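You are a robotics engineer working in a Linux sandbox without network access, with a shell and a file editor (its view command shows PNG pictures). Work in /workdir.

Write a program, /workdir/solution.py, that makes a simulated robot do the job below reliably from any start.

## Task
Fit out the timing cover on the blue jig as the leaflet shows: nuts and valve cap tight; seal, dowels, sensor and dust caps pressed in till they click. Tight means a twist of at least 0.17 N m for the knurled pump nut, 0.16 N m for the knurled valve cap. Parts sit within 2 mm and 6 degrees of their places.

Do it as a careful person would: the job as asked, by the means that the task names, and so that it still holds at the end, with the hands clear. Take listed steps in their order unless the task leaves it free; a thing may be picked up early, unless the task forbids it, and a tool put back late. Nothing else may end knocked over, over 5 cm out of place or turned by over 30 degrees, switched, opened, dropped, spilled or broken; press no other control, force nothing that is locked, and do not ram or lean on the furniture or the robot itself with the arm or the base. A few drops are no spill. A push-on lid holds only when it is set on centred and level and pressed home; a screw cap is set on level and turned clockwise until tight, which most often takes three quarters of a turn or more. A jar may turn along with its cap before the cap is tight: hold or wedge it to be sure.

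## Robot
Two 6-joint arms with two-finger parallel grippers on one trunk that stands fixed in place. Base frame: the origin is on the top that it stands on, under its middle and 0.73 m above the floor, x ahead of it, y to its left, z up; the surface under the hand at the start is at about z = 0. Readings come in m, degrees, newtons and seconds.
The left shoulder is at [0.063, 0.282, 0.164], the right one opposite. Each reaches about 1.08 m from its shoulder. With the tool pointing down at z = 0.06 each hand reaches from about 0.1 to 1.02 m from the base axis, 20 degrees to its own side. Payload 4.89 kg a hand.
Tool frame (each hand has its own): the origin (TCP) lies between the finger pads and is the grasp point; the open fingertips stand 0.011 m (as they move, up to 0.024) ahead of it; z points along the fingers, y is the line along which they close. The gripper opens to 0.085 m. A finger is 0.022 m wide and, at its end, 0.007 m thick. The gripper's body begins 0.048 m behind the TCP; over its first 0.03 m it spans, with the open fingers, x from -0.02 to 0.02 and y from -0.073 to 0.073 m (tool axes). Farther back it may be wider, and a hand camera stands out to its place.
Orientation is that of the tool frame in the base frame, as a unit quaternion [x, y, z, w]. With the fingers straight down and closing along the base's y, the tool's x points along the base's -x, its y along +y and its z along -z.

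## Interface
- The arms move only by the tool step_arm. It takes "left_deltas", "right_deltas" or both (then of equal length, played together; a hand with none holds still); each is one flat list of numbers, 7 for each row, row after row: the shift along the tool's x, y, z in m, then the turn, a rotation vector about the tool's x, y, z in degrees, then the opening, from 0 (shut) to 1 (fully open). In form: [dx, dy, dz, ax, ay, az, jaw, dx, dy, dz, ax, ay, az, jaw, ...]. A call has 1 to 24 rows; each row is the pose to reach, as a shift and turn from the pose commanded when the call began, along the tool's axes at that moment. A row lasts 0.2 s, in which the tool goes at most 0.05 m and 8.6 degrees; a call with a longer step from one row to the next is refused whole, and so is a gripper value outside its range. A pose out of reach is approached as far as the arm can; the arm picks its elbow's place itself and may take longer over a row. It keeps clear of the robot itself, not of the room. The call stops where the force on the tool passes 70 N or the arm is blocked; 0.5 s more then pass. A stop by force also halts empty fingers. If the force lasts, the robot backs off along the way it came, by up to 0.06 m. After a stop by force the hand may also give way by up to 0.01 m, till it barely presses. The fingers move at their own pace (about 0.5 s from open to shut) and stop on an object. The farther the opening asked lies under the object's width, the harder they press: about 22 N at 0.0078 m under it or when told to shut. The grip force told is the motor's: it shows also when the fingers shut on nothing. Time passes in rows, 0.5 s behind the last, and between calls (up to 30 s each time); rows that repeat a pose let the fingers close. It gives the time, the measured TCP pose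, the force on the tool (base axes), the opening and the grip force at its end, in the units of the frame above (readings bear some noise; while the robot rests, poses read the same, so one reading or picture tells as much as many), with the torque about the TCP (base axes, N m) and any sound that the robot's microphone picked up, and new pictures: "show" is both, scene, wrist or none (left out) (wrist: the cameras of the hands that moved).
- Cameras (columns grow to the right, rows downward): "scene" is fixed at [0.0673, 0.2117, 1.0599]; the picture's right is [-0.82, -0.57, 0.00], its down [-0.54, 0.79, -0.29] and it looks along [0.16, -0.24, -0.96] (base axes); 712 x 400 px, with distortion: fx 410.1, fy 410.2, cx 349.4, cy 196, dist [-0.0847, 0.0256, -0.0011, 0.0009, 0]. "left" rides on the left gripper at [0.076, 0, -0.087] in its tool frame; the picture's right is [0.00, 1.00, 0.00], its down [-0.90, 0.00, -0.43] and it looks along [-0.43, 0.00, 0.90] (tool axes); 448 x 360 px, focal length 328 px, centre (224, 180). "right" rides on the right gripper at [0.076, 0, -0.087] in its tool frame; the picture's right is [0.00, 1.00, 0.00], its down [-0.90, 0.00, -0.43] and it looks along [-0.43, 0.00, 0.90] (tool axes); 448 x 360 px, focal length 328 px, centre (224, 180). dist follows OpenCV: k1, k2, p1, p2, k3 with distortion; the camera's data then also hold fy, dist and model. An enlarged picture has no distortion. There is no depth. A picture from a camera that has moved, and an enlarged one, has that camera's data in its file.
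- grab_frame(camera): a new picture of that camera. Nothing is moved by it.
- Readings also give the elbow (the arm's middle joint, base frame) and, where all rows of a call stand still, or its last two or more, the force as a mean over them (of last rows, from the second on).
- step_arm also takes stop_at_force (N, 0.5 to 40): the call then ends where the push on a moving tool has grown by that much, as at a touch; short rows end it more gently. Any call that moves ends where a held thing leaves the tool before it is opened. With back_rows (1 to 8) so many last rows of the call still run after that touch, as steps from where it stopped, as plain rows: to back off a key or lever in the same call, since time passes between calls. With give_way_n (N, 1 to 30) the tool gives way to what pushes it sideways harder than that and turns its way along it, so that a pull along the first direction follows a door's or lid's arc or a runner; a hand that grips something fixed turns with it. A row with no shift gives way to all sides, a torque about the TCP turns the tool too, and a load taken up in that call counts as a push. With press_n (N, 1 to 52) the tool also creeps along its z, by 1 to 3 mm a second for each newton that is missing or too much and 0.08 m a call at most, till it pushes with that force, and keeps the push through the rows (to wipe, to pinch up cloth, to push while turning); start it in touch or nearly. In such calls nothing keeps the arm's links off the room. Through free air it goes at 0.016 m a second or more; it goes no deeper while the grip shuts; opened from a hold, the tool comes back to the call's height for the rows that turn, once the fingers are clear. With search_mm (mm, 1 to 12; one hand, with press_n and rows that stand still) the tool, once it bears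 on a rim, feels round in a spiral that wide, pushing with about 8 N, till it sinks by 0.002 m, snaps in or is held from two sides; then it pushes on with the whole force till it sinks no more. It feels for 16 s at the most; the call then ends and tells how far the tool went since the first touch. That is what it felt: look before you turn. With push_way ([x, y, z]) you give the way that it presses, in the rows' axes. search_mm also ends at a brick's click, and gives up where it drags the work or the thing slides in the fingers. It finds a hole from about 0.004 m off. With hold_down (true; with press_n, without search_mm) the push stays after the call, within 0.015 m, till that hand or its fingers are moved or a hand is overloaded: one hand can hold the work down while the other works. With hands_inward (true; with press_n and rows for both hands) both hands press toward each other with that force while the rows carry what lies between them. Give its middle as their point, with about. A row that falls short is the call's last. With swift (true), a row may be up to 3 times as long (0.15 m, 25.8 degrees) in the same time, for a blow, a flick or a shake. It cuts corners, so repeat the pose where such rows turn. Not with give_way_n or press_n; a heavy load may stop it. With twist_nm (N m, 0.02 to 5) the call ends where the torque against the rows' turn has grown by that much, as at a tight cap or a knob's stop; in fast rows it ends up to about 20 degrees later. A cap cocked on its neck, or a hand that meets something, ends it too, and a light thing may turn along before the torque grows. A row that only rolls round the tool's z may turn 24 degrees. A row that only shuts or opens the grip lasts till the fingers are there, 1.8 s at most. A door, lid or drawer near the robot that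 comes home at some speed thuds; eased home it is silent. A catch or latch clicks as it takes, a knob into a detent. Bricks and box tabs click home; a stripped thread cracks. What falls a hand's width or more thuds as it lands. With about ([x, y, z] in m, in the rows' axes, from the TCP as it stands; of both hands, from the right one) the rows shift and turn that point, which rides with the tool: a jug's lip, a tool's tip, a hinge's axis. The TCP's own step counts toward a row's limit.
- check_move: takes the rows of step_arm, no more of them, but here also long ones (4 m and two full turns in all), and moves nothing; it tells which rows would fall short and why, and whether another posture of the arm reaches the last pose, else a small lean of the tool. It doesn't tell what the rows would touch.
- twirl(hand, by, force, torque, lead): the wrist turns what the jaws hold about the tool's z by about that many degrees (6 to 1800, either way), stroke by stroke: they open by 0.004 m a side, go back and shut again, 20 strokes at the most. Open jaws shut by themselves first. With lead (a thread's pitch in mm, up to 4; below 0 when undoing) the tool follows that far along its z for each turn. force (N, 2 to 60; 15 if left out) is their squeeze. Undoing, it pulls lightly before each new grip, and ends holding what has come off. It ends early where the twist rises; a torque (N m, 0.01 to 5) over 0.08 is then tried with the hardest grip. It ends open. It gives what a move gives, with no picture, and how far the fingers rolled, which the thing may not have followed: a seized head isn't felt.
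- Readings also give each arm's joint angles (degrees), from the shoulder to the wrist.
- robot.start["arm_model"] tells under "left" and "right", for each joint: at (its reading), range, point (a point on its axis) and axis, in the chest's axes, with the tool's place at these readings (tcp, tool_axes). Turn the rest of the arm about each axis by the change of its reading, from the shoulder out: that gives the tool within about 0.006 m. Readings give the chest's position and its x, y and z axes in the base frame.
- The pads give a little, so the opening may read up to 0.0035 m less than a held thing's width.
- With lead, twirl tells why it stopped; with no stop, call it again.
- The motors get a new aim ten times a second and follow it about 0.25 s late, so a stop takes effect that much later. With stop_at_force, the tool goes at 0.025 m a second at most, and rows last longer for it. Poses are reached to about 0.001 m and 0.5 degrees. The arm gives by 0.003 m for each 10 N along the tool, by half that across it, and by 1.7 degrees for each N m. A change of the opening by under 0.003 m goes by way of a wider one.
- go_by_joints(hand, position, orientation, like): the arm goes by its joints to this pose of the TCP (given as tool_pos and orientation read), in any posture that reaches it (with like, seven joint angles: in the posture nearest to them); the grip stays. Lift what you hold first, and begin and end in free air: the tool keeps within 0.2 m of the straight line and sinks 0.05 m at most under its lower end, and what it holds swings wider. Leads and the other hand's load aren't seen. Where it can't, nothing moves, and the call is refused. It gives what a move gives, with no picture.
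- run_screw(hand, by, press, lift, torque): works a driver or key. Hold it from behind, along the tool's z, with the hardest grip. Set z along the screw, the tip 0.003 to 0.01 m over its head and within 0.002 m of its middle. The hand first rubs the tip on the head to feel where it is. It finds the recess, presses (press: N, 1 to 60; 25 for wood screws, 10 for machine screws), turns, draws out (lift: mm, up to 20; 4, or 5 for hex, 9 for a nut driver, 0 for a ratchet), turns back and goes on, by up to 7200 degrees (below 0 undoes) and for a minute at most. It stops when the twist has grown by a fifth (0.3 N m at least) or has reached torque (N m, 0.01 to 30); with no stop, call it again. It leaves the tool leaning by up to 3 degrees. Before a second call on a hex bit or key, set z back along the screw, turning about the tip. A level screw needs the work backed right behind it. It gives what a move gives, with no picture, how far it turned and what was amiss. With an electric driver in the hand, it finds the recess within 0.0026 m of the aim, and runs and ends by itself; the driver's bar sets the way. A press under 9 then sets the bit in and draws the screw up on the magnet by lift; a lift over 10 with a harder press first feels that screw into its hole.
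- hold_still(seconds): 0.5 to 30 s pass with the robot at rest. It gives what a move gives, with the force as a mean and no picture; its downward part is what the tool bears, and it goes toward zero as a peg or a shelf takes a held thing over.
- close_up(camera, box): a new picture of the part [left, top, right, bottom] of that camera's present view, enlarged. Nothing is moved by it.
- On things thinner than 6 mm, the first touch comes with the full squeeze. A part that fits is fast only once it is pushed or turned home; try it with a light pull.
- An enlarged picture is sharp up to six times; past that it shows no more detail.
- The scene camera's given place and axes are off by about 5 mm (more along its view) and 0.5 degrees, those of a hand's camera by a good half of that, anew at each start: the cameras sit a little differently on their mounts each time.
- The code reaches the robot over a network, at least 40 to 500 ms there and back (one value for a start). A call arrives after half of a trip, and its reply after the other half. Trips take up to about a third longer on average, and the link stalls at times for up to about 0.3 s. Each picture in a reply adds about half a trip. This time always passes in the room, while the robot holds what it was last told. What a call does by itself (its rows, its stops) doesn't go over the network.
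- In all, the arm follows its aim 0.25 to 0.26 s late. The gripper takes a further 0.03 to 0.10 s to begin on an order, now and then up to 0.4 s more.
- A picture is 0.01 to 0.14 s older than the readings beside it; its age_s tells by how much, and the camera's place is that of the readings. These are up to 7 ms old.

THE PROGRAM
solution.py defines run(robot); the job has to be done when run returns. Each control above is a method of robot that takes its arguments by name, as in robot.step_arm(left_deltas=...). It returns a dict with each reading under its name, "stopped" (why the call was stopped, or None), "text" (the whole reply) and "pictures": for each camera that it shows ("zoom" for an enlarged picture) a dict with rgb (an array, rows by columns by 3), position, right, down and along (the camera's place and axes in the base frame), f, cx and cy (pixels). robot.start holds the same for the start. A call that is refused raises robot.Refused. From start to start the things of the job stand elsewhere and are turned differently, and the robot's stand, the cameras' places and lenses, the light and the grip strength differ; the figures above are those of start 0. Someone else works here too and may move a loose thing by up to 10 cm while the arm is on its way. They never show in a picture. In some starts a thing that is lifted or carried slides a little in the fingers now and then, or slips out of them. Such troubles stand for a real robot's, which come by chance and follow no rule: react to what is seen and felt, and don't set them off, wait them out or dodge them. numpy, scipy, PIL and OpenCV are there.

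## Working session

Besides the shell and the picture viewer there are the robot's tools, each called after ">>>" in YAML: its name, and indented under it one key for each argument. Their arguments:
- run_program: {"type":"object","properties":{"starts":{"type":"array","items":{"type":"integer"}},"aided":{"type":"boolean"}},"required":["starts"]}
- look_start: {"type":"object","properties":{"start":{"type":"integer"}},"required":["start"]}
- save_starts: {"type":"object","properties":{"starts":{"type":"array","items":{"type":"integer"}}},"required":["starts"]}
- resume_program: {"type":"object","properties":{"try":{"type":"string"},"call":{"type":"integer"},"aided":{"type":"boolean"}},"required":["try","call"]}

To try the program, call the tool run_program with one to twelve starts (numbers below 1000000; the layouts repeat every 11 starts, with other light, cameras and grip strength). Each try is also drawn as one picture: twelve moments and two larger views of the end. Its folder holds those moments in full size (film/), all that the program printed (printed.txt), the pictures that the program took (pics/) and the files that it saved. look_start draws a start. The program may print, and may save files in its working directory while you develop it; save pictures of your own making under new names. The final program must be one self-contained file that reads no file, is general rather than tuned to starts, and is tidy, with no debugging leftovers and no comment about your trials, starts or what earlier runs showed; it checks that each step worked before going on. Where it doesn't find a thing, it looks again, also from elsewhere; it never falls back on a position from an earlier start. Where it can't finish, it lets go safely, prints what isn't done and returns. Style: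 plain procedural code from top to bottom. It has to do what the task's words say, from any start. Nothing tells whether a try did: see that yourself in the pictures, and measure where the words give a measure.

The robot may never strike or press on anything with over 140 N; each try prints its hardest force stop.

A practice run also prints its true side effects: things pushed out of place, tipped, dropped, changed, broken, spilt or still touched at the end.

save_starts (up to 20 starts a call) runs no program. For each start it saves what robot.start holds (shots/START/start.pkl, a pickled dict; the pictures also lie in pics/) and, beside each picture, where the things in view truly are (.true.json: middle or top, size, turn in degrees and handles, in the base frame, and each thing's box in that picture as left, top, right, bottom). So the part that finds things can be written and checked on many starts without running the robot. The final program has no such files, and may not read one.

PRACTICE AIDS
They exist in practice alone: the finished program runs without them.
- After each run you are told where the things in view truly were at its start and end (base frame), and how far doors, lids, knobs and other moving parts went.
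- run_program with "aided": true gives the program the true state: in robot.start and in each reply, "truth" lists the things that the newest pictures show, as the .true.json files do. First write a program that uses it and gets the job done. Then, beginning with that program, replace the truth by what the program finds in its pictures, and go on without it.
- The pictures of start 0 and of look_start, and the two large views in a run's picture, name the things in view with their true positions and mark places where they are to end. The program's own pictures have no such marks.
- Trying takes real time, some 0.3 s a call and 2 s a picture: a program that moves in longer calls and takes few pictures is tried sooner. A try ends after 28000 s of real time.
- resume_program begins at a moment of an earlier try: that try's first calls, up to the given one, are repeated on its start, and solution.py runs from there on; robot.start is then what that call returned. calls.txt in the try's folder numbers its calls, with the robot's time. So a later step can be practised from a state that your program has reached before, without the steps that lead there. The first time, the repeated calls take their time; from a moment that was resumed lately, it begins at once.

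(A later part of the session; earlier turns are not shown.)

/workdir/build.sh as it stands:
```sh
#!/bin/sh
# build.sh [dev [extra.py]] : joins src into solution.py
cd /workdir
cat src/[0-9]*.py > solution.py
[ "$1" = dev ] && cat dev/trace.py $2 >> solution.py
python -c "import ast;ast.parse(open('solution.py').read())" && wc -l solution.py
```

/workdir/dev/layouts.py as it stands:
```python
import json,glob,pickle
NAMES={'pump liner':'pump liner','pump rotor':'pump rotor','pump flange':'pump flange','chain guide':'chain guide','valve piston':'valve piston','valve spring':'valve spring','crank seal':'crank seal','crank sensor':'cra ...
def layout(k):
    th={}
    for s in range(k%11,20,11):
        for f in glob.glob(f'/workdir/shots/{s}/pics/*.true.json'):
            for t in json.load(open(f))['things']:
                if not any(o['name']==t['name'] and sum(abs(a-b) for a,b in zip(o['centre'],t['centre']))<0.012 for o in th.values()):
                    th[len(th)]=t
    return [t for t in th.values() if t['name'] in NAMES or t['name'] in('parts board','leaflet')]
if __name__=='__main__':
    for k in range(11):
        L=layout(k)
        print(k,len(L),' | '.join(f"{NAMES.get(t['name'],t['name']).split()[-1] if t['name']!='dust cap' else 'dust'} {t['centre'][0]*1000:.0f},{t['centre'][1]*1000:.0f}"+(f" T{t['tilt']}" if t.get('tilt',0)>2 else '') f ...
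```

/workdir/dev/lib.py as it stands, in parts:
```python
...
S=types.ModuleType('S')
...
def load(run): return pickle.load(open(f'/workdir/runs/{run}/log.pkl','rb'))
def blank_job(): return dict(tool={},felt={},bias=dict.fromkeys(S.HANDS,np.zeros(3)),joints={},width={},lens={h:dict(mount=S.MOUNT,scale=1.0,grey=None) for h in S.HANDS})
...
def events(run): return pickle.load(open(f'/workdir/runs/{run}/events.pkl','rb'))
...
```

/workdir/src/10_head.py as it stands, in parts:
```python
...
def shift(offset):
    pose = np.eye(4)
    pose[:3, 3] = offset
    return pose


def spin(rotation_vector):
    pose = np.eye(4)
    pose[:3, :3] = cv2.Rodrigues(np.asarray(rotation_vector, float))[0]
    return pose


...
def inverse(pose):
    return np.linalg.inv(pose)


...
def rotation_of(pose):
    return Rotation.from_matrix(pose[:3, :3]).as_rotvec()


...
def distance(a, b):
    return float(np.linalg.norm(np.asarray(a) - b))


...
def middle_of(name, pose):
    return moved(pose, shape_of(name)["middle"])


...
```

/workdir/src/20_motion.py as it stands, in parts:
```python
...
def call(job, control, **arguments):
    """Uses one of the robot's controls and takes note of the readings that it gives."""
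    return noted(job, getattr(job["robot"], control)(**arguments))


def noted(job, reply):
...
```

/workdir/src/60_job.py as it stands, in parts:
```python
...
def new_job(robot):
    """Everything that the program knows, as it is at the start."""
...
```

```bash
cd /workdir && cat > dev/tr.sh <<'E'
#!/bin/sh
# tr.sh RUN : compact trace
sed -E "s/step_arm \{'stop_at_force': ([0-9]+)\}/sf\1/; s/\(from [0-9]+, cpu ([0-9.]+)\)/c\1/; s/  +/ /g" /workdir/runs/$1/trace.txt | grep -vE "sf[0-9]+ .* w [0-9.]+ *$" | sed -E 's/(plans_for) <[^>]*> \[[^]]*\] -> \[(<[^>]*>), <[^>]*>/\1 \2/; s/pick_up <[^>]*> <[^>]*>/pick_up/; s/([0-9]\.[0-9]{2})[0-9]{2}([],])/\1\2/g;' | cut -c1-${2:-260}
E
chmod +x dev/tr.sh; dev/tr.sh 009_start24 420 | head -75
```

```text
[5 5s] find_jig -> [349.8, -95.5, 0.0, 0.0] c2.6
[67 65s] fit_lens -> [{}, [348.2, -93.8, -0.0, 0.0] ..3] c6.8
[121 119s] fit_lens -> [{}, [349.4, -93.3, -0.0, 0.0] ..3] c6.3
[121 119s] find_boards [<view>, <view> ..37] [348.2, -93.8, -0.0, 0.0] -> [[338.3, 199.5, 0.0, 0.0], [366.3, -429.7, 0.0, 0.0]] c4.8
[121 119s] spot_parts -> [<chain guide 0.72 [280.7, 334.8, 7.3] T0.0>, <crank seal 0.81 [430.7, 86.2, 28.3] T0.0>, <pump nut 0.78 [311.6, -433.9, 28.6] T0.0>, <pump nut 0.88 [367.0, -418.6, 29.0] T0.0>, <valve spring 0.70 [141.1, -152.9, 13.3] T0.0>, <dust cap 0.87 [106.0, 77.9, 11.2] T0.0>, <dust cap 0.79 [122.8, -35.7, 10.9] T0.0>, <dowel 0.71 [513.4, 250.1, 13.0] T0.0>, <dowel 0.93 [448.6, 340.1, 12.8] T0.0>, <pum
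[121 119s] ===== crank seal
[130 158s] inspect left <crank seal 0.81 [430.7, 86.2, 28.3] T0.0> -> None c2.9
[145 177s] spot_parts -> [<crank seal 0.77 [430.6, 85.5, 27.8] T0.0>] c0.7
[157 193s] inspect left <crank seal 0.77 [430.6, 85.5, 27.8] T0.0> -> <crank seal 0.63 [430.9, 86.4, 29.3] T0.0> c2.4
[157 193s] plans_for <plan left pitch0 contact17.9 cost0.6 take0.0 put0.0 drop0.0> ..102] c1.3
[161 199s] hover fit [0.27, -0.04, 0.00] 0.6794
[163 204s] width 0.0497
[164 204s] check_hold left -> [0.61, [-0.27, -0.08, 0.14], [0.18, -0.05, -0.66], 0.04] c0.1
[165 206s] pick_up -> True c0.3
[169 211s] check_hold left -> [0.59, [0.79, 0.04, 0.21], [0.03, -0.16, 7.18], 0.04] c0.1
[170 213s] sf5 [0.35, -0.09, 0.07] F [-0.3, 0.6, -0.5] Tz 0.0400 w 0.0488 stopped in row 7 (left hand): touch
[170 213s] set_in left {} -> 0.0117 c0.2
[171 214s] push 10.4567 [-0.9, 0.1, 0.0]
[172 215s] push 10.3567 [-0.4, 0.5, 1.9]
[173 216s] push 9.4567 [1.3, -2.0, 3.5]
[174 217s] push 8.7567 [-2.7, -1.0, 5.1]
[175 217s] push 8.2567 [-2.3, -3.4, 9.2]
[176 218s] push 7.3567 [-5.3, -1.1, 9.7]
[177 219s] push 6.0567 [-5.4, -1.1, 10.0]
[178 220s] push 4.6567 [-5.3, -1.6, 11.8]
[179 221s] push 4.1567 [-3.7, 1.0, 13.5]
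[180 221s] push 2.8567 [-3.2, 1.5, 14.6]
[181 222s] push 1.6567 [-3.6, 1.0, 15.3]
[182 223s] push 0.5567 [-0.8, 4.1, 15.8]
[183 224s] step_arm {} [0.34, -0.09, 0.06] F [-2.6, 3.7, 18.5] Tz -0.1100 w 0.0486 heard: snap
[183 224s] push -0.4433 [-2.6, 3.7, 18.5]
[184 225s] push -0.4433 [-1.7, 4.6, 21.2]
[193 235s] seen <crank seal 0.47 [349.3, -92.6, 47.4] T0.0> [-0.06, 0.66, 0.44]
[193 235s] ===== chain guide
[199 241s] inspect left <chain guide 0.72 [280.7, 334.8, 7.3] T0.0> -> <chain guide 0.93 [280.9, 335.0, 6.9] T0.0> c2.0
[199 241s] plans_for <plan left pitch0 contact10.9 cost1.8 take0.0 put0.0 drop0.0> ..12] c0.8
[200 241s] check: left hand would fall short: row 21 (row 21: the arm would meet the robot's body; short by 0.014 m and 0.0 degrees; no clear posture reaches the last pose from here; it do
[201 241s] check: left hand would fall short: row 21 (row 21: the arm would meet the robot's body; short by 0.014 m and 0.0 degrees; no clear posture reaches the last pose from here; it do
[202 241s] check: left hand would fall short: row 23 (row 23: the arm would meet the robot's body; short by 0.015 m and 0.0 degrees; no clear posture reaches the last pose from here; it do
[203 241s] check: left hand would fall short: row 21 (row 21: the arm would meet the robot's body; short by 0.014 m and 0.0 degrees; no clear posture reaches the last pose from here; it do
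[204 246s] pick_up -> False c0.7
[204 246s] ===== pump liner
[212 255s] inspect right <pump liner 0.71 [482.6, -341.9, 22.1] T32.3> -> <pump liner 0.78 [482.7, -340.9, 21.8] T33.1> c1.5
[212 255s] plans_for <plan right pitch0 contact7.4 cost4.9 take3.3 put0.0 drop0.01> ..140] c2.3
[216 263s] hover fit [0.03, -0.11, -0.00] 0.7445
[218 268s] width 0.0530
[219 268s] check_hold right -> [0.68, [-0.57, -0.14, 0.82], [0.09, -1.11, 10.94], 0.05] c0.1
[220 270s] pick_up -> True c0.3
[224 276s] check_hold right -> [0.67, [-0.62, -0.13, 0.66], [0.00, -0.81, 3.17], 0.05] c0.1
[225 280s] set_in right {} -> 0.0000 c0.2
[233 288s] seen <pump liner 0.31 [349.3, -237.2, 48.7] T11.5> [0.12, 0.18, 14.89]
[233 288s] ===== pump rotor
[240 294s] check: right hand would fall short: row 13, 14 (row 13: the arm would meet the robot's body; short by 0.005 m and 6.0 degrees; no clear posture reaches the last pose from here; 
[241 294s] check: right hand would fall short: row 14, 15 (row 14: the arm would meet the robot's body; short by 0.005 m and 6.0 degrees; no clear posture reaches the last pose from here; 
[242 294s] check: right hand would fall short: row 14, 15 (row 14: the arm would meet the robot's body; short by 0.005 m and 6.0 degrees; no clear posture reaches the last pose from here; 
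[243 294s] check: right hand would fall short: row 16, 17 (row 16: the arm would meet the robot's body; short by 0.007 m and 3.0 degrees; no clear posture reaches the last pose from here; 
[246 298s] inspect right <pump rotor 0.75 [221.3, -238.9, 34.7] T0.0> -> <pump rotor 0.66 [221.3, -238.5, 34.7] T0.0> c3.2
[246 298s] plans_for <plan right pitch0 contact17.8 cost0.7 take0.0 put0.0 drop0.0> ..102] c0.9
[250 303s] hover fit [0.14, 0.01, 0.00] 0.7448
[252 308s] width 0.0137
[253 308s] check_hold right -> [0.65, [-0.16, 0.05, 0.177], [-0.04, -0.68, 0.12], 0.01] c0.1
[254 310s] pick_up -> True c0.3
[258 315s] check_hold right -> [0.37, [0.38, 0.01, -1.859], [0.01, 0.50, 0.08], 0.01] c0.0
[260 322s] sf5 [0.34, -0.23, 0.073] F [-0.1, 0.1, -1.3] Tz -0.0100 w 0.0137 stopped in row 2 (right hand): touch
[260 322s] set_in right {} -> 0.0002 c0.2
[268 330s] seen <pump rotor 0.33 [347.1, -235.9, 47.4] T4.1> [0.34, -0.50, 0.45]
[268 330s] ===== pump flange
[274 336s] inspect right <pump flange 0.82 [444.7, -570.0, 11.3] T0.0> -> <pump flange 0.82 [444.7, -569.4, 9.3] T0.0> c2.2
[274 336s] plans_for <plan right pitch0 contact10.8 cost1.4 take0.0 put0.0 drop0.0> ..96] c1.0
[278 342s] hover fit [0.75, -0.387, -0.00] 0.8121
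[280 347s] width 0.0231
[281 347s] check_hold right -> [0.60, [-0.42, -0.07, 0.73], [-0.00, -0.59, -0.62], 0.02] c0.1
[282 350s] pick_up -> True c0.3
[286 356s] check_hold right -> [0.60, [-0.94, -0.03, 1.07], [-0.03, 0.02, -1.13], 0.02] c0.1
[288 364s] sf5 [0.349, -0.235, 0.07] F [-0.6, -0.3, -0.3] Tz -0.0200 w 0.0231 stopped in row 12 (right hand): touch
```

```bash
cd /workdir && dev/tr.sh 009_start24 600 | tail -n +76 | grep -v "check:\|plans_for\|hover fit\|pick_up -> True" | sed -E 's/twirl \{[^}]*\}/twirl/; s/inspect (\w+) <[^>]*>/inspect \1/; s/ c[0-9.]+$//' | awk '/ push /{printf "%.1f:%s ", $4, $7; next}{print}' | cut -c1-520
```

```text
[288 364s] set_in right {} -> 0.0002
[296 372s] seen <pump flange 0.31 [348.1, -235.4, 52.4] T0.0> [-0.15, 0.42, 0.35]
[296 372s] ===== pump nut
[306 383s] inspect right -> <pump nut 0.71 [366.9, -418.1, 29.1] T0.0>
[312 391s] pick_up -> False
[312 391s] ===== pump nut
[321 400s] inspect right -> <pump nut 0.73 [311.4, -434.0, 28.8] T0.0>
[327 410s] width 0.0232
[328 410s] check_hold right -> [0.75, [0.08, 0.00, -0.78], [-0.02, -0.09, -0.46], 0.02]
[333 417s] check_hold right -> [0.66, [0.09, -0.00, -0.85], [-0.04, -0.34, -0.46], 0.02]
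[334 420s] sf5 [0.31, -0.20, 0.09] F [-0.5, -0.6, 1.4] Tz -0.0200 w 0.0232 stopped in row 9 (right hand): touch
[334 420s] set_in right {} -> 0.0162
[335 481s] twirl [0.31, -0.20, 0.09] F [-0.2, -0.6, -0.3] Tz -0.0100 w 0.0351 fingers rolled: 1200.0 | strokes: 7
[335 481s] [-0.15, 0.13, 13.863]
[336 549s] twirl [0.31, -0.20, 0.09] F [0.3, 0.3, -0.2] Tz 0.0100 w 0.0351 fingers rolled: 1080.0 | strokes: 7
[336 549s] [0.14, 0.33, 11.163]
[344 556s] seen <pump nut 0.29 [314.0, -194.5, 69.8] T2.8> [-4.73, 7.79, 8.76]
[344 556s] ===== valve piston
[355 570s] inspect left -> None
[372 589s] spot_parts -> [<dust cap 0.74 [105.8, 78.0, 10.0] T0.0>, <dust cap 0.78 [123.7, -35.6, 11.4] T0.0>, <valve piston 0.52 [217.5, -128.0, 50.0] T152.5>]
[378 611s] inspect right -> None
[454 680s] spot_parts -> [<chain guide 0.93 [280.8, 335.6, 5.3] T0.0>, <valve spring 0.79 [141.0, -152.8, 14.1] T0.0>, <dust cap 0.71 [123.7, -35.1, 9.8] T0.0>, <dust cap 0.65 [106.2, 77.9, 11.0] T0.0>, <dowel 0.99 [448.4, 340.2, 13.0] T0.0>, <dowel 0.92 [513.4, 250.1, 12.7] T0.0>, <crank sensor 0.84 [83.6, 303.0, 20.5] T0.0>, <valve cap 0.87 [171.4, -473.5, 14.6] T0.0>, <pump nut 0.76 [331.3, -473.3, 26.3] T71.9>, <valve piston 0.51 [237.6, -135.6, 62.6] T174.0>]
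[462 720s] inspect right -> None
[462 720s] ===== valve spring
[471 730s] inspect right -> None
[484 742s] spot_parts -> [<valve spring 0.77 [141.2, -152.9, 14.1] T0.0>, <dust cap 0.76 [122.7, -35.6, 11.2] T0.0>]
[501 769s] inspect right -> None
[579 840s] spot_parts -> [<chain guide 0.85 [280.8, 335.1, 6.3] T0.0>, <dust cap 0.89 [123.3, -35.5, 10.0] T0.0>, <dust cap 0.80 [106.1, 77.9, 10.8] T0.0>, <dowel 0.83 [448.6, 340.1, 12.7] T0.0>, <dowel 0.91 [513.3, 250.1, 13.0] T0.0>, <crank sensor 0.82 [83.8, 302.7, 21.4] T0.0>, <valve cap 0.85 [170.6, -473.5, 13.0] T0.0>, <pump nut 0.69 [331.3, -473.4, 26.9] T71.6>]
[579 840s] ===== valve cap
[594 883s] inspect right -> None
[604 891s] spot_parts -> [<valve cap 0.90 [171.3, -473.1, 13.7] T0.0>]
[621 907s] inspect right -> None
[698 979s] spot_parts -> [<chain guide 0.92 [280.7, 335.1, 6.3] T0.0>, <dust cap 0.82 [106.3, 78.0, 11.0] T0.0>, <dust cap 0.80 [123.3, -35.4, 9.5] T0.0>, <dowel 0.73 [513.2, 250.1, 12.9] T0.0>, <dowel 0.85 [448.4, 340.1, 13.3] T0.0>, <crank sensor 0.83 [83.6, 303.0, 20.7] T0.0>, <valve cap 0.91 [171.7, -473.2, 13.6] T0.0>, <pump nut 0.74 [331.5, -473.4, 26.3] T72.0>]
[713 1021s] inspect right -> None
[713 1021s] ===== dowel
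[722 1033s] inspect left -> <dowel 0.86 [448.5, 340.2, 13.4] T180.0>
[722 1033s] ===== dowel
[728 1067s] inspect left -> <dowel 0.83 [448.4, 339.9, 13.6] T0.0>
[734 1077s] width 0.0119
[735 1077s] check_hold left -> [0.87, [-1.53, 0.068, 2.05], [-0.03, 1.30, 3.05], 0.01]
[740 1084s] check_hold left -> [0.83, [0.972, 0.03, -1.33], [-0.02, -1.26, -2.02], 0.01]
[741 1088s] sf5 [0.35, 0.01, 0.085] F [-1.1, -0.4, -0.2] Tz 0.0300 w 0.0119 stopped in row 13 (left hand): touch
[741 1088s] set_in left {} -> 0.0071
6.9:2.8] 6.4:3.1] 5.8:6.2] 5.1:9.2] 4.3:11.2] 4.1:12.9] [748 1094s] step_arm {} [0.35, 0.01, 0.07] F [-5.4, 0.3, 10.8] Tz 0.0200 w 0.0119 heard: snap
0.9:10.8] 0.3:14.3] 0.3:14.6] 0.1:20.5] -0.0:21.8] -0.1:25.4] -1.9:26.2] -2.8:28.8] [764 1110s] seen <dowel 0.37 [351.7, 18.7, 52.7] T0.0> [0.36, 0.01, -1.25]
[764 1110s] ===== crank sensor
[777 1121s] inspect left -> <crank sensor 0.75 [83.7, 303.0, 21.4] T0.0>
[782 1141s] pick_up -> False
[782 1141s] ===== dust cap
[788 1147s] inspect left -> <dust cap 0.85 [105.9, 78.2, 10.8] T0.0>
[794 1157s] width 0.0207
[795 1157s] check_hold left -> [0.83, [-0.316, 0.189, -0.06], [0.01, -0.78, 0.81], 0.02]
[800 1165s] check_hold left -> [0.79, [-0.07, 0.12, -0.50], [-0.05, 0.14, 0.54], 0.02]
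[801 1169s] sf5 [0.40, -0.16, 0.07] F [0.2, 0.5, 0.7] Tz 0.0200 w 0.0207 stopped in row 18 (left hand): touch
[801 1169s] set_in left {} -> 0.0009
0.8:2.0] 0.7:7.0] 0.6:9.4] [805 1172s] step_arm {} [0.40, -0.16, 0.07] F [-1.4, 2.7, 10.1] Tz 0.0300 w 0.0207 heard: snap
-0.5:10.1] -0.5:13.6] -0.5:16.5] -0.5:20.4] -0.5:22.4] -0.5:26.4] -0.5:29.6] -0.6:32.0] -1.7:33.3] -1.7:38.1] -1.7:39.7] [816 1183s] sf40 [0.40, -0.16, 0.07] F [1.0, -0.2, 0.2] Tz 0.0000 w 0.0207 heard: pop
[817 1184s] step_arm {} [0.40, -0.16, 0.07] F [0.8, 0.3, -0.8] Tz 0.0000 w 0.0353 heard: snap
[824 1191s] seen <dust cap 0.68 [401.6, -169.2, 53.3] T0.0> [0.14, 0.11, 0.33]
[824 1191s] ===== dust cap
[833 1204s] inspect right -> <dust cap 0.88 [122.8, -35.4, 10.5] T0.0>
[839 1213s] width 0.0206
[840 1213s] check_hold right -> [0.78, [-0.12, 0.11, -0.88], [0.05, -1.902, 0.746], 0.02]
[845 1220s] check_hold right -> [0.72, [0.18, -0.003, -1.42], [0.05, -0.83, 3.24], 0.02]
[846 1225s] sf5 [0.24, -0.175, 0.07] F [0.5, 0.6, 1.1] Tz -0.0100 w 0.0206 stopped in row 18 (right hand): touch
[846 1225s] set_in right {} -> 0.0004
0.3:2.8] [848 1226s] step_arm {} [0.24, -0.17, 0.07] F [-2.3, 0.3, 6.6] Tz 0.0000 w 0.0206 heard: snap
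-0.8:6.6] -0.9:9.5] -1.0:15.0] -1.1:18.3] -1.1:22.3] -1.1:27.7] -1.2:30.3] -1.2:36.9] -1.2:42.0] -1.2:46.3] [858 1236s] sf40 [0.24, -0.17, 0.07] F [-3.0, 2.3, 0.8] Tz 0.0100 w 0.0206 heard: pop
[859 1237s] step_arm {} [0.24, -0.176, 0.07] F [0.2, -0.5, 0.5] Tz 0.0200 w 0.0352 heard: snap
[866 1244s] seen <dust cap 0.52 [246.7, -176.1, 52.8] T0.0> [0.43, -0.23, -0.22]
```

```bash
cd /workdir && for s in 28 30; do dev/tr.sh 009_start$s 600 | grep -E "=====|twirl|heard|set_in|seen|pick_up -> False|left the|width" | sed -E 's/twirl \{[^}]*\}/twirl/; s/ c[0-9.]+$//; s/step_arm \{\} \[[^]]*\]//; s/ [0-9]+s\]/]/' | tr '\n' ' ' | sed 's/\[[0-9]*\] =====/\n/g' | cut -c1-900; echo; done
```

```text
 crank seal [140] width 0.0498 [147] set_in left {} -> 0.0082 [170] seen <crank seal 0.69 [348.4, 6.6, 53.1] T10.2> [1.00, 1.90, 6.34] 
 chain guide [183] width 0.0245 [190] set_in left {} -> 0.0152 [198] seen <chain guide 0.33 [349.1, 71.6, 50.8] T14.3> [0.21, 3.16, 1.532] 
 pump liner [214] pick_up -> False 
 pump rotor [229] width 0.0141 [237] set_in right {} -> 0.0001 [245] seen <pump rotor 0.76 [350.6, -134.3, 47.4] T0.0> [1.27, -0.15, 0.43] 
 pump flange [260] width 0.0247 [268] set_in right {} -> 0.0003 [276] seen <pump flange 0.28 [349.4, -134.8, 52.3] T0.0> [0.07, -0.67, 0.33] 
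 pump nut [291] width 0.0249 [298] set_in right {} -> 0.0073 [299] twirl [0.395, -0.13, 0.08] F [-0.3, 1.6, 0.1] Tz 0.0100 w 0.0381 fingers rolled: 1000.0 | strokes: 7 [300] twirl [0.39, -0.13, 0.08] F [0.4, 0.6, 0.2] Tz -0.0100 w 0.0375 fingers rolled: 1080.0 | strokes: 7 [308] seen <pump nut 0.52 [395.7, -136.2, 63.1] T0.0> [-0.62, 0.932, 2.08] 
 pump nut [324] width 0.0243 [331] set_in right {} -> 0.0086 [332] twirl [0.31, -0.10, 0.08] F [0.0, -0.7, -0.8] Tz 0.0200 w 0.0365 fingers rolled: 1100.0 | strokes: 7 [333] twirl [0.319, -0.10, 0.086] F [0.6, 0.1, 0.6] Tz 0.0000 w 0.0359 fingers rolled: 1045.0 | strokes: 8 | stopped: the twist at the wrist rose to the torque asked for [341] seen <pump nut 0.43 [318.8, -99.8, 62.3] T0.0> [-0.53, 0.32, 1.28] 
 valve piston [356] width 0.0082 [363] set_in right {} -> 0.0292 [371] seen <valve piston 0.05 [202.8, -26.4, 78.3] T6.4> [-15.30, -6.27, 37.43] 
 valve spring 
 valve cap 
 dowel 
 dowel 
 crank sensor [639] width 0.0197 [646] set_in left {} -> 0.0097 [653]  F [-4.1, -2.9, 5.2] Tz 0.0100 w 0.0197 heard: snap [669] seen <crank sensor 0.58 [456.9, 28.1, 63.1] T0.0> [-0.12, -0.66, 0.62] 
 dust cap [681] width 0.0213 [688] set_in left {} -> 0.0008 [691]  F [-3.4, 3.1, 10.0] Tz -0.0100 w 0.0213 heard: snap [703] sf40 [0.40, -0.069, 0.075] F [-1.1, 0.9, 2.9] Tz 0.0100 w 0.0213 heard: pop [704]  F [0.1, 0.0, 0.9] Tz 0.0000 w 0.0350 heard: snap [711] seen <dust cap 0.62 [401.0, -69.5, 53.4] T0.0> [-0.09, -0.29, 0.38] 
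 dust cap [723] width 0.0202 [730] set_in left {} -> -0.0008 [745]  F [-0.7, 0.3, -0.5] Tz -0.0100 w 0.0349 heard: snap [752] seen <dust cap 0.27 [243.4, -77.0, 62.7] T0.0> [-3.675, -1.65, 9.66] 


 crank seal [141] width 0.0484 [148] set_in left {} -> 0.0101 [156]  F [0.6, 3.0, 3.6] Tz -0.0500 w 0.0484 heard: snap [171] seen <crank seal 0.50 [348.6, 7.7, 47.2] T0.0> [-0.11, 0.62, 0.19] 
 chain guide [186] width 0.0247 [195] set_in left {} -> 0.0150 [203] seen <chain guide 0.89 [351.7, 70.1, 65.9] T0.0> [2.98, -0.45, 16.43] 
 pump liner [221] width 0.0524 [228] set_in right {} -> 0.0071 [236] seen <pump liner 0.27 [348.9, -135.9, 44.4] T7.3> [-0.495, -1.14, 10.48] 
 pump rotor [248] width 0.0139 [253] set_in right {} -> inf [261] seen <pump rotor 0.14 [347.8, -145.7, 63.0] T0.0> [-1.21, -9.869, 16.02] 
 pump flange [276] width 0.0234 [281] set_in right {} -> inf [289] seen <pump flange 0.67 [351.4, -135.7, 86.7] T5.2> [1.94, 0.87, 34.78] 
 pump nut [304] width 0.0240 [309] set_in right {} -> inf [317] seen <pump nut 0.00 [396.0, -138.8, 74.0] T0.0> [-0.0, -0.0, 13.0] 
 pump nut [332] width 0.0243 [339] set_in right {} -> 0.0146 [340] twirl [0.31, -0.10, 0.09] F [-0.1, -0.5, -0.2] Tz 0.0000 w 0.0372 fingers rolled: 980.0 | strokes: 6 [341] twirl [0.31, -0.10, 0.09] F [0.0, 0.1, -0.5] Tz 0.0200 w 0.0372 fingers rolled: 1080.0 | strokes: 7 [349] seen <pump nut 0.46 [318.6, -101.2, 62.6] T0.0> [-0.42, 0.64, 1.59] 
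 valve piston 
 valve spring 
 valve cap 
 dowel [688] width 0.0121 [692]  F [0.8, 0.0, 0.0] Tz -0.0100 w 0.0000 heard: thud | stopped in row 10 (left hand): the held thing left the tool; the commanded pose is now the measured one [692] set_in left {} -> inf [700] seen <dowel 0.00 [447.7, -28.8, 67.0] T0.0> [0.0, 0.0, 13.0] 
 dowel 
 crank sensor [717] pick_up -> False 
 dust cap [729] width 0.0209 [736] set_in left {} -> 0.0068 [744]  F [2.4, 4.7, 10.6] Tz 0.0100 w 0.0209 heard: snap [751] sf40 [0.40, -0.06, 0.07] F [1.1, 0.7, 2.4] Tz -0.0200 w 0.0209 heard: pop [752]  F [0.4, 0.4, -0.2] Tz 0.0300 w 0.0349 heard: snap [759] seen <dust cap 0.70 [400.8, -69.1, 54.1] T0.0> [0.03, -0.20, 1.05] 
 dust cap [770] pick_up -> False 
```

```bash
cd /workdir/dev && cat > a11.py <<'E'
from lib import *
np.set_printoptions(precision=2,suppress=True,linewidth=200)
def tp(p):
    C=np.eye(4); C[:3]=np.column_stack([p['right'],p['down'],p['along'],p['position']])
    return S.shift(C[:3,3])@S.spin(S.rotation_of(C))@S.inverse(S.MOUNT)
for run in ['007_start%d'%s for s in (22,24,25,26,27,29)]+['009_start24','009_start28','009_start30']:
    log=load(run); job=blank_job(); D={h:[] for h in S.HANDS}
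    for n,k,r,_ in log:
        S.noted(job,r)
        if n in('grab_frame','close_up'):
            h=k['camera']; T=tp(list(r['pictures'].values())[0]); D[h].append((T,job['felt'][h]))
    for e in {e[4][2][0]['hand']:e for e in events(run) if e[0]=='fit_lens'}.values():
        h=e[4][2][0]['hand']; lens,cover,share=e[5]
        d=np.array([(a-b)[:3,3]*1000 for a,b in D[h]]); rot=np.array([np.degrees(S.rotation_of(a@S.inverse(b))) for a,b in D[h]])
        A=np.vstack([np.hstack([np.eye(3),a[:3,:3]]) for a,b in D[h]]); x=np.linalg.lstsq(A,d.ravel(),rcond=None)[0]; xr=np.linalg.lstsq(A,rot.ravel(),rcond=None)[0]
        print(run[2:],h[0],'base',x[:3],'tool',x[3:],'sd %.2f'%(A@x-d.ravel()).std(),'rot',xr,'cover',cover[:3,3]*1000-d.mean(0),'%.2f'%share)
E
python a11.py
```

```text
7_start22 r base [-1.    0.19  0.24] tool [-0.15 -0.11  0.02] sd 0.13 rot [ 0.02  0.1   0.03 -0.   -0.01  0.06] cover [348.67 -92.9   -0.28] 0.71
7_start22 l base [ 0.31 -0.29 -0.39] tool [-0.02 -0.05  0.01] sd 0.18 rot [ 0.02  0.11  0.13  0.03 -0.05  0.17] cover [348.29 -92.64  -0.76] 0.50
7_start24 r base [-0.65 -0.66  0.21] tool [-0.13  0.02  0.06] sd 0.17 rot [-0.08  0.05  0.03  0.    0.    0.02] cover [348.72 -93.18  -0.19] 0.62
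7_start24 l base [ 0.36 -0.04 -0.61] tool [-0.09  0.06 -0.35] sd 0.14 rot [-0.1   0.04 -0.02  0.01 -0.03 -0.06] cover [349.08 -93.12   0.06] 0.60
7_start25 r base [ 0.66 -0.51  0.16] tool [-0.14 -0.01 -0.03] sd 0.17 rot [ 0.03 -0.02 -0.04 -0.01 -0.03 -0.03] cover [348.97 -92.97  -0.25] 0.67
7_start25 l base [-0.04  0.55 -0.67] tool [-0.1   0.05 -0.31] sd 0.15 rot [ 0.05 -0.04  0.03  0.01  0.01  0.04] cover [348.9  -92.99  -0.45] 0.60
7_start26 r base [-0.05  0.67  0.18] tool [-0.2  -0.02 -0.03] sd 0.16 rot [ 0.03 -0.04 -0.02 -0.01 -0.01  0.03] cover [348.97 -92.99  -0.21] 0.72
7_start26 l base [-0.13 -0.38 -0.54] tool [-0.12 -0.02 -0.38] sd 0.18 rot [-0.02 -0.05  0.07  0.   -0.03  0.09] cover [349.17 -93.05  -0.13] 0.63
7_start27 r base [ 0.09  0.95 -0.07] tool [-0.08  0.08 -0.27] sd 0.14 rot [ 0.05  0.01  0.06 -0.01 -0.03  0.02] cover [348.93 -92.94  -0.5 ] 0.64
7_start27 l base [-0.35 -0.36 -0.35] tool [-0.11 -0.01  0.01] sd 0.15 rot [ 0.05  0.    0.1  -0.02 -0.03  0.06] cover [348.94 -92.9    0.3 ] 0.65
7_start29 r base [-0.17  0.73  0.08] tool [-0.1  -0.01 -0.09] sd 0.20 rot [ 0.01  0.02  0.    0.01 -0.    0.03] cover [349.05 -42.89  -0.05] 0.67
7_start29 l base [-0.25 -0.34 -0.16] tool [ 0.02 -0.08  0.05] sd 0.17 rot [ 0.02  0.04  0.04  0.   -0.01  0.07] cover [349.   -42.79  -0.08] 0.66
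9_start24 r base [-0.7  -0.61  0.04] tool [-0.09  0.04 -0.18] sd 0.17 rot [-0.09  0.05  0.01  0.   -0.02 -0.02] cover [348.89 -93.19  -0.21] 0.72
9_start24 l base [ 0.36 -0.1  -0.37] tool [-0.07  0.03 -0.05] sd 0.17 rot [-0.08  0.04 -0.01 -0.   -0.01 -0.04] cover [349.   -93.21   0.32] 0.68
9_start28 l base [-0.16 -0.36 -0.6 ] tool [-0.12 -0.01 -0.33] sd 0.17 rot [ 0.01 -0.07  0.    0.   -0.01  0.  ] cover [349.17   7.1    0.28] 0.71
9_start28 r base [ 0.18  0.83 -0.02] tool [-0.1   0.02 -0.27] sd 0.16 rot [-0.01 -0.08 -0.   -0.01 -0.02 -0.01] cover [349.12   7.03  -0.25] 0.69
9_start30 l base [-0.09  0.34 -0.46] tool [-0.12  0.03 -0.2 ] sd 0.17 rot [-0.04  0.08  0.04 -0.   -0.02  0.01] cover [348.79   6.76   0.28] 0.72
9_start30 r base [ 0.18 -0.79  0.02] tool [-0.12  0.04 -0.14] sd 0.18 rot [-0.06  0.09  0.03 -0.   -0.01  0.  ] cover [348.71   6.93  -0.15] 0.67
```

```bash
cd /workdir/dev && cat > a12.py <<'E'
from lib import *
np.set_printoptions(precision=1,suppress=True,linewidth=200)
for run in sys.argv[1:]:
    log=load(run); ev=events(run)
    def felt(i,h): j=blank_job(); [S.noted(j,l[2]) for l in log[max(i-6,0):i+1]]; return j['felt'][h]
    for e in ev:
        if e[0]=='pick_up': part,plan=e[4]; pe=e
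        if e[0]=='set_in' and e[5]<1:
            h,put=e[4]; name=part['name']
            g=[i for i in range(pe[1],pe[2]) if log[i][0]=='close_up'][-1]; p=[i for i in range(e[1],e[2]) if log[i][0]=='close_up'][-1]
            def tr(i):
                m=S.middle_of(name,felt(i,h)@plan['held']); t=[t for t in log[i][2]['truth'] if NAMES.get(t['name'])==name]
                t=min(t,key=lambda t:S.distance(t['centre'],m)); return (t['centre']-m)*1000
            print(run[-2:],f'{name:12s}',h[0],'grasp err',(felt(g,h)-plan['take']['tool'])[:3,3]*1000,'truth-held@grasp',tr(g),'@seat',tr(p),'hover',(felt(p,h)-put['tool'])[:2,3]*1000,'stop',(felt(e[2]-1,h)-put['tool'])[:3,3]*1000,'%.1f'%np.degrees(np.linalg.norm(S.rotation_of(felt(e[2]-1,h)@S.inverse(put['tool'])))))
E
python a12.py 009_start24 009_start28 009_start30
```

```text
24 crank seal   l grasp err [-0.1  0.8  0.3] truth-held@grasp [-0.8 -0.3 -0.7] @seat [-0.1 -0.1 -0.9] hover [-0.3 -0.6] stop [ 0.7 -0.3 11.8] 0.2
24 pump liner   r grasp err [0.9 0.9 0.1] truth-held@grasp [-0.6  0.1  0.1] @seat [-0.4  0.1  0.1] hover [1.1 0.6] stop [1.  0.4 0.1] 0.4
24 pump rotor   r grasp err [ 1.2  0.4 -0.2] truth-held@grasp [-0.5 -0.  -0.5] @seat [ 0.   0.  -0.2] hover [0.5 0.8] stop [0.6 0.6 0. ] 0.3
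24 pump flange  r grasp err [ 1.  -0.2 -0.2] truth-held@grasp [-4.7  8.6 -0.1] @seat [8.8 5.9 0.1] hover [1.9 0.8] stop [ 0.7  0.8 -0. ] 0.2
24 pump nut     r grasp err [ 1.1  0.3 -0. ] truth-held@grasp [-0.6  0.7 -0.8] @seat [-1.6  0.2 -0.6] hover [0.3 0.5] stop [ 0.4  0.6 16. ] 0.4
24 dowel        l grasp err [-0.5 -0.3  1. ] truth-held@grasp [ 0.1  0.4 -1.6] @seat [ 1.1  0.1 -1.6] hover [-0.4  0.3] stop [-1.2  0.4  7.5] 0.3
24 dust cap     l grasp err [-0.1 -0.1  0. ] truth-held@grasp [ 0.2 -0.2  0.1] @seat [0.  0.3 0.2] hover [0.5 2.1] stop [-0.1 -0.   1.3] 0.4
24 dust cap     r grasp err [ 1.1  1.9 -0.2] truth-held@grasp [-0.1 -0.6  1.7] @seat [-0.4  0.1  1.1] hover [ 0.2 -0.3] stop [0.9 0.8 0.2] 0.1
28 crank seal   l grasp err [-0.4  0.2  0.5] truth-held@grasp [-0.1 -0.1 -1. ] @seat [ 0.1  0.3 -0.9] hover [0.9 0. ] stop [-0.4 -0.5  8.5] 0.4
28 chain guide  l grasp err [-0.4  0.1  0.2] truth-held@grasp [ 0.2  0.3 -0. ] @seat [-0.   0.   0.5] hover [ 1.  -0.3] stop [ 0.6 -0.6 15.5] 0.4
28 pump rotor   r grasp err [-1.3 -0.7 -0.6] truth-held@grasp [ 1.1 -0.2 -0.3] @seat [ 1.4  0.1 -0.8] hover [ 1.5 -0.9] stop [-0.  -1.  -0.2] 0.4
28 pump flange  r grasp err [-0.4  0.4 -0.2] truth-held@grasp [-4.6  8.7 -0.1] @seat [8.7 5.1 0.5] hover [-1.  -0.9] stop [-0.  -1.1 -0. ] 0.2
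28 pump nut     r grasp err [-0.1 -0.6  0.3] truth-held@grasp [-0.3 -0.7 -1. ] @seat [ 0.8 -0.6 -1.3] hover [-0.  -0.3] stop [-0.7 -0.5  7.2] 0.3
28 pump nut     r grasp err [-0.8 -1.9  1.5] truth-held@grasp [ 0.4 -0.2 -2.2] @seat [ 0.4  0.5 -1.6] hover [-0.6 -1.3] stop [-0.3 -0.5  8.4] 0.1
28 valve piston r grasp err [-0.5 -2.5 -0.4] truth-held@grasp [ 0.   1.9 -0.1] @seat [-1.1  1.4 -0.4] hover [ 0.8 -0.3] stop [ 0.3 -0.1 29. ] 0.1
28 crank sensor l grasp err [-0.4  0.1  0.7] truth-held@grasp [ 0.4  0.5 -0.3] @seat [ 0.2  1.  -0.5] hover [-0.1 -0.9] stop [ 0.1 -0.4  9.9] 0.2
28 dust cap     l grasp err [0.7 0.3 0.2] truth-held@grasp [-0.3 -0.6  0.3] @seat [-0.5 -0.6  0.6] hover [ 1.4 -0.1] stop [0.  0.5 1. ] 0.2
28 dust cap     l grasp err [-0.2  1.1 -1. ] truth-held@grasp [-0.5  0.2  1.6] @seat [-0.1  0.3  1.5] hover [-0.1 -1. ] stop [-0.1  0.5 -0.6] 0.3
30 crank seal   l grasp err [ 1.3 -0.  -0.1] truth-held@grasp [ 0.2 -0.6 -0.6] @seat [-0.5 -0.9 -0.3] hover [-1.2  0.8] stop [-0.5  0.5 10.3] 0.2
30 chain guide  l grasp err [-0.3 -0.7  0.4] truth-held@grasp [-0.1  0.4 -0. ] @seat [ 2.9  0.4 -0.2] hover [ 0.5 -0.8] stop [ 0.3 -0.9 15.2] 0.2
30 pump liner   r grasp err [-0.4  1.  -0.1] truth-held@grasp [ 0.4 -0.1  0.6] @seat [-0.1 -0.4  0.9] hover [-0.9  0.2] stop [-0.2  0.2  7.1] 0.3
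30 pump nut     r grasp err [-1.4  1.3 -0.8] truth-held@grasp [ 0.8 -0.5  0.2] @seat [ 1.2 -0.6  0.1] hover [-0.3  0.4] stop [ 0.1  0.6 14.5] 0.4
30 dust cap     l grasp err [ 0.6 -0.7  0.5] truth-held@grasp [-0.4  0.3  0.4] @seat [-0.4 -0.   0.6] hover [-0.4 -1.1] stop [0.2 0.1 7.2] 0.3
```

```bash
cd /workdir && cat > dev/x1.py <<'E'
def _dev(robot):
    job=new_job(robot)
    def go(rows,**k):
        r=[float(v) for r in rows for v in r]; return call(job,'step_arm',right_deltas=r,left_deltas=r,**k)
    for rep in range(3):
        for step,k in ((.2,{}),(.5,{}),(1,{}),(2,{}),(4,{}),(1,dict(stop_at_force=8)),(2,dict(stop_at_force=8))):
            go([[.03,0,0,0,0,0,1],[0,.03,0,0,0,0,1]]+[[0,0,-step*.006*j,0,0,0,1] for j in (1,2,3,4)])
            for n in (3,3,6,12): go([[0,0,step*.001*j,0,0,0,1] for j in range(1,n+1)],**k)
E
./build.sh dev dev/x1.py
```

```text
1664 solution.py
```

>>> run_program:
  starts: [23]
  aided: true

```text
start 23: the program ran to its end; ended at 222 s after 105 calls; force stops 0; side effects: none; picture: runs/010_start23/film.png
truly, at the start (base frame, m): pump liner middle [0.466, 0.287, 0.018], turned 171.0 degrees; pump rotor middle [0.335, 0.118, 0.037], turned -24.0 degrees; pump flange middle [0.357, 0.246, 0.024], turned -23.0 degrees; valve piston middle [0.176, 0.164, 0.021], turned 120.0 degrees; valve spring middle [0.229, 0.087, 0.014], turned 142.0 degrees; crank seal middle [0.441, 0.877, 0.03], turned 154.0 degrees; crank sensor middle [0.346, 0.967, 0.022], turned 13.0 degrees; knurled valve cap middle [0.516, 0.136, 0.013], turned -157.0 degrees; blued dowel middle [0.066, 0.675, 0.013], turned 27.0 degrees; blued dowel middle [0.081, 0.619, 0.013], turned -45.0 degrees; dust cap middle [0.564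, 0.816, 0.011], turned 82.0 degrees; dust cap middle [0.109, 0.83, 0.011], turned 175.0 degrees; knurled pump nut middle [0.146, 0.243, 0.013], turned 14.0 degrees; knurled pump nut middle [0.408, 0.052, 0.013], turned 102.0 degrees; parts board middle [0.338, 0.8, 0.008], turned -90.0 degrees; nylon finger pad middle [0.398, -0.09, 0.026], turned 90.0 degrees
truly, at the end (base frame, m): pump liner middle [0.466, 0.287, 0.018], turned 171.0 degrees; pump rotor middle [0.335, 0.118, 0.037], turned -24.0 degrees; pump flange middle [0.357, 0.246, 0.024], turned -23.0 degrees; valve piston middle [0.176, 0.164, 0.021], turned 120.0 degrees; valve spring middle [0.229, 0.087, 0.014], turned 142.0 degrees; crank seal middle [0.441, 0.877, 0.03], turned 154.0 degrees; crank sensor middle [0.346, 0.967, 0.022], turned 13.0 degrees; knurled valve cap middle [0.516, 0.136, 0.013], turned -157.0 degrees; blued dowel middle [0.066, 0.675, 0.013], turned 27.0 degrees; blued dowel middle [0.081, 0.619, 0.013], turned -45.0 degrees; dust cap middle [0.564, 0.816, 0.011], turned 82.0 degrees; dust cap middle [0.109, 0.83, 0.011], turned 175.0 degrees; knurled pump nut middle [0.146, 0.243, 0.013], turned 14.0 degrees; knurled pump nut middle [0.408, 0.052, 0.013], turned 102.0 degrees; parts board middle [0.338, 0.8, 0.008], turned -90.0 degrees; nylon finger pad middle [0.398, -0.09, 0.026], turned 90.0 degrees
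```

```bash
cd /workdir/dev && cat > a10.py <<'E'
from lib import *
np.set_printoptions(precision=2,suppress=True,linewidth=200)
log=load(sys.argv[1]); job=blank_job(); S.noted(job,log[0][2]); E=[]; T=[]
cmd={h:S.shift(job['felt'][h][:3,3])@S.DOWN for h in S.HANDS}
for i,(n,k,r,_) in enumerate(log[1:]):
    S.noted(job,r); row=np.array(k['right_deltas']).reshape(-1,7)[-1]
    for h in S.HANDS: cmd[h]=cmd[h]@S.shift(row[:3])
    E.append(np.concatenate([(job['felt'][h]-cmd[h])[:3,3]*1000 for h in S.HANDS])); T.append(r['t'])
E=np.array(E); print(E.mean(0)); E=(E-E.mean(0)).reshape(3,7,5,6); T=np.diff([0]+T).reshape(3,7,5)
for p in range(7):
    e=E[:,p].transpose(1,0,2).reshape(5,-1); print(p,'rms',np.sqrt((e**2).mean(1)),'slope',np.array([e[i]@e[i+1]/(e[i]@e[i]) for i in range(4)]),'change',np.sqrt((np.diff(e,axis=0)**2).mean(1)),T[0,p])
E
python a10.py 010_start23
```

```text
[-0.06  0.13  0.22 -0.22  0.09 -0.02]
0 rms [0.26 0.26 0.29 0.31 0.28] slope [ 0.2  -0.25  0.33  0.15] change [0.33 0.43 0.36 0.38] [1.9 1.6 1.5 2.1 3.3]
1 rms [0.35 0.31 0.36 0.37 0.33] slope [ 0.3   0.2   0.42 -0.11] change [0.38 0.43 0.39 0.52] [2.1 1.6 1.5 2.1 3.3]
2 rms [0.36 0.33 0.39 0.29 0.3 ] slope [ 0.28  0.19 -0.01  0.21] change [0.4  0.47 0.49 0.37] [2.1 1.5 1.5 2.1 3.4]
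3 rms [0.47 0.34 0.3  0.29 0.29] slope [0.08 0.05 0.23 0.16] change [0.55 0.44 0.36 0.38] [2.1 1.5 1.6 2.1 3.3]
4 rms [0.58 0.33 0.29 0.25 0.31] slope [ 0.17 -0.09  0.17  0.61] change [0.58 0.46 0.34 0.28] [2.1 1.5 1.5 2.2 3.3]
5 rms [0.41 0.42 0.33 0.23 0.3 ] slope [0.42 0.18 0.18 0.65] change [0.45 0.47 0.35 0.28] [2.1 1.5 1.5 2.1 3.4]
6 rms [0.38 0.3  0.33 0.3  0.28] slope [ 0.15 -0.2   0.14 -0.04] change [0.44 0.48 0.41 0.42] [2.1 1.5 1.5 2.1 3.3]
```

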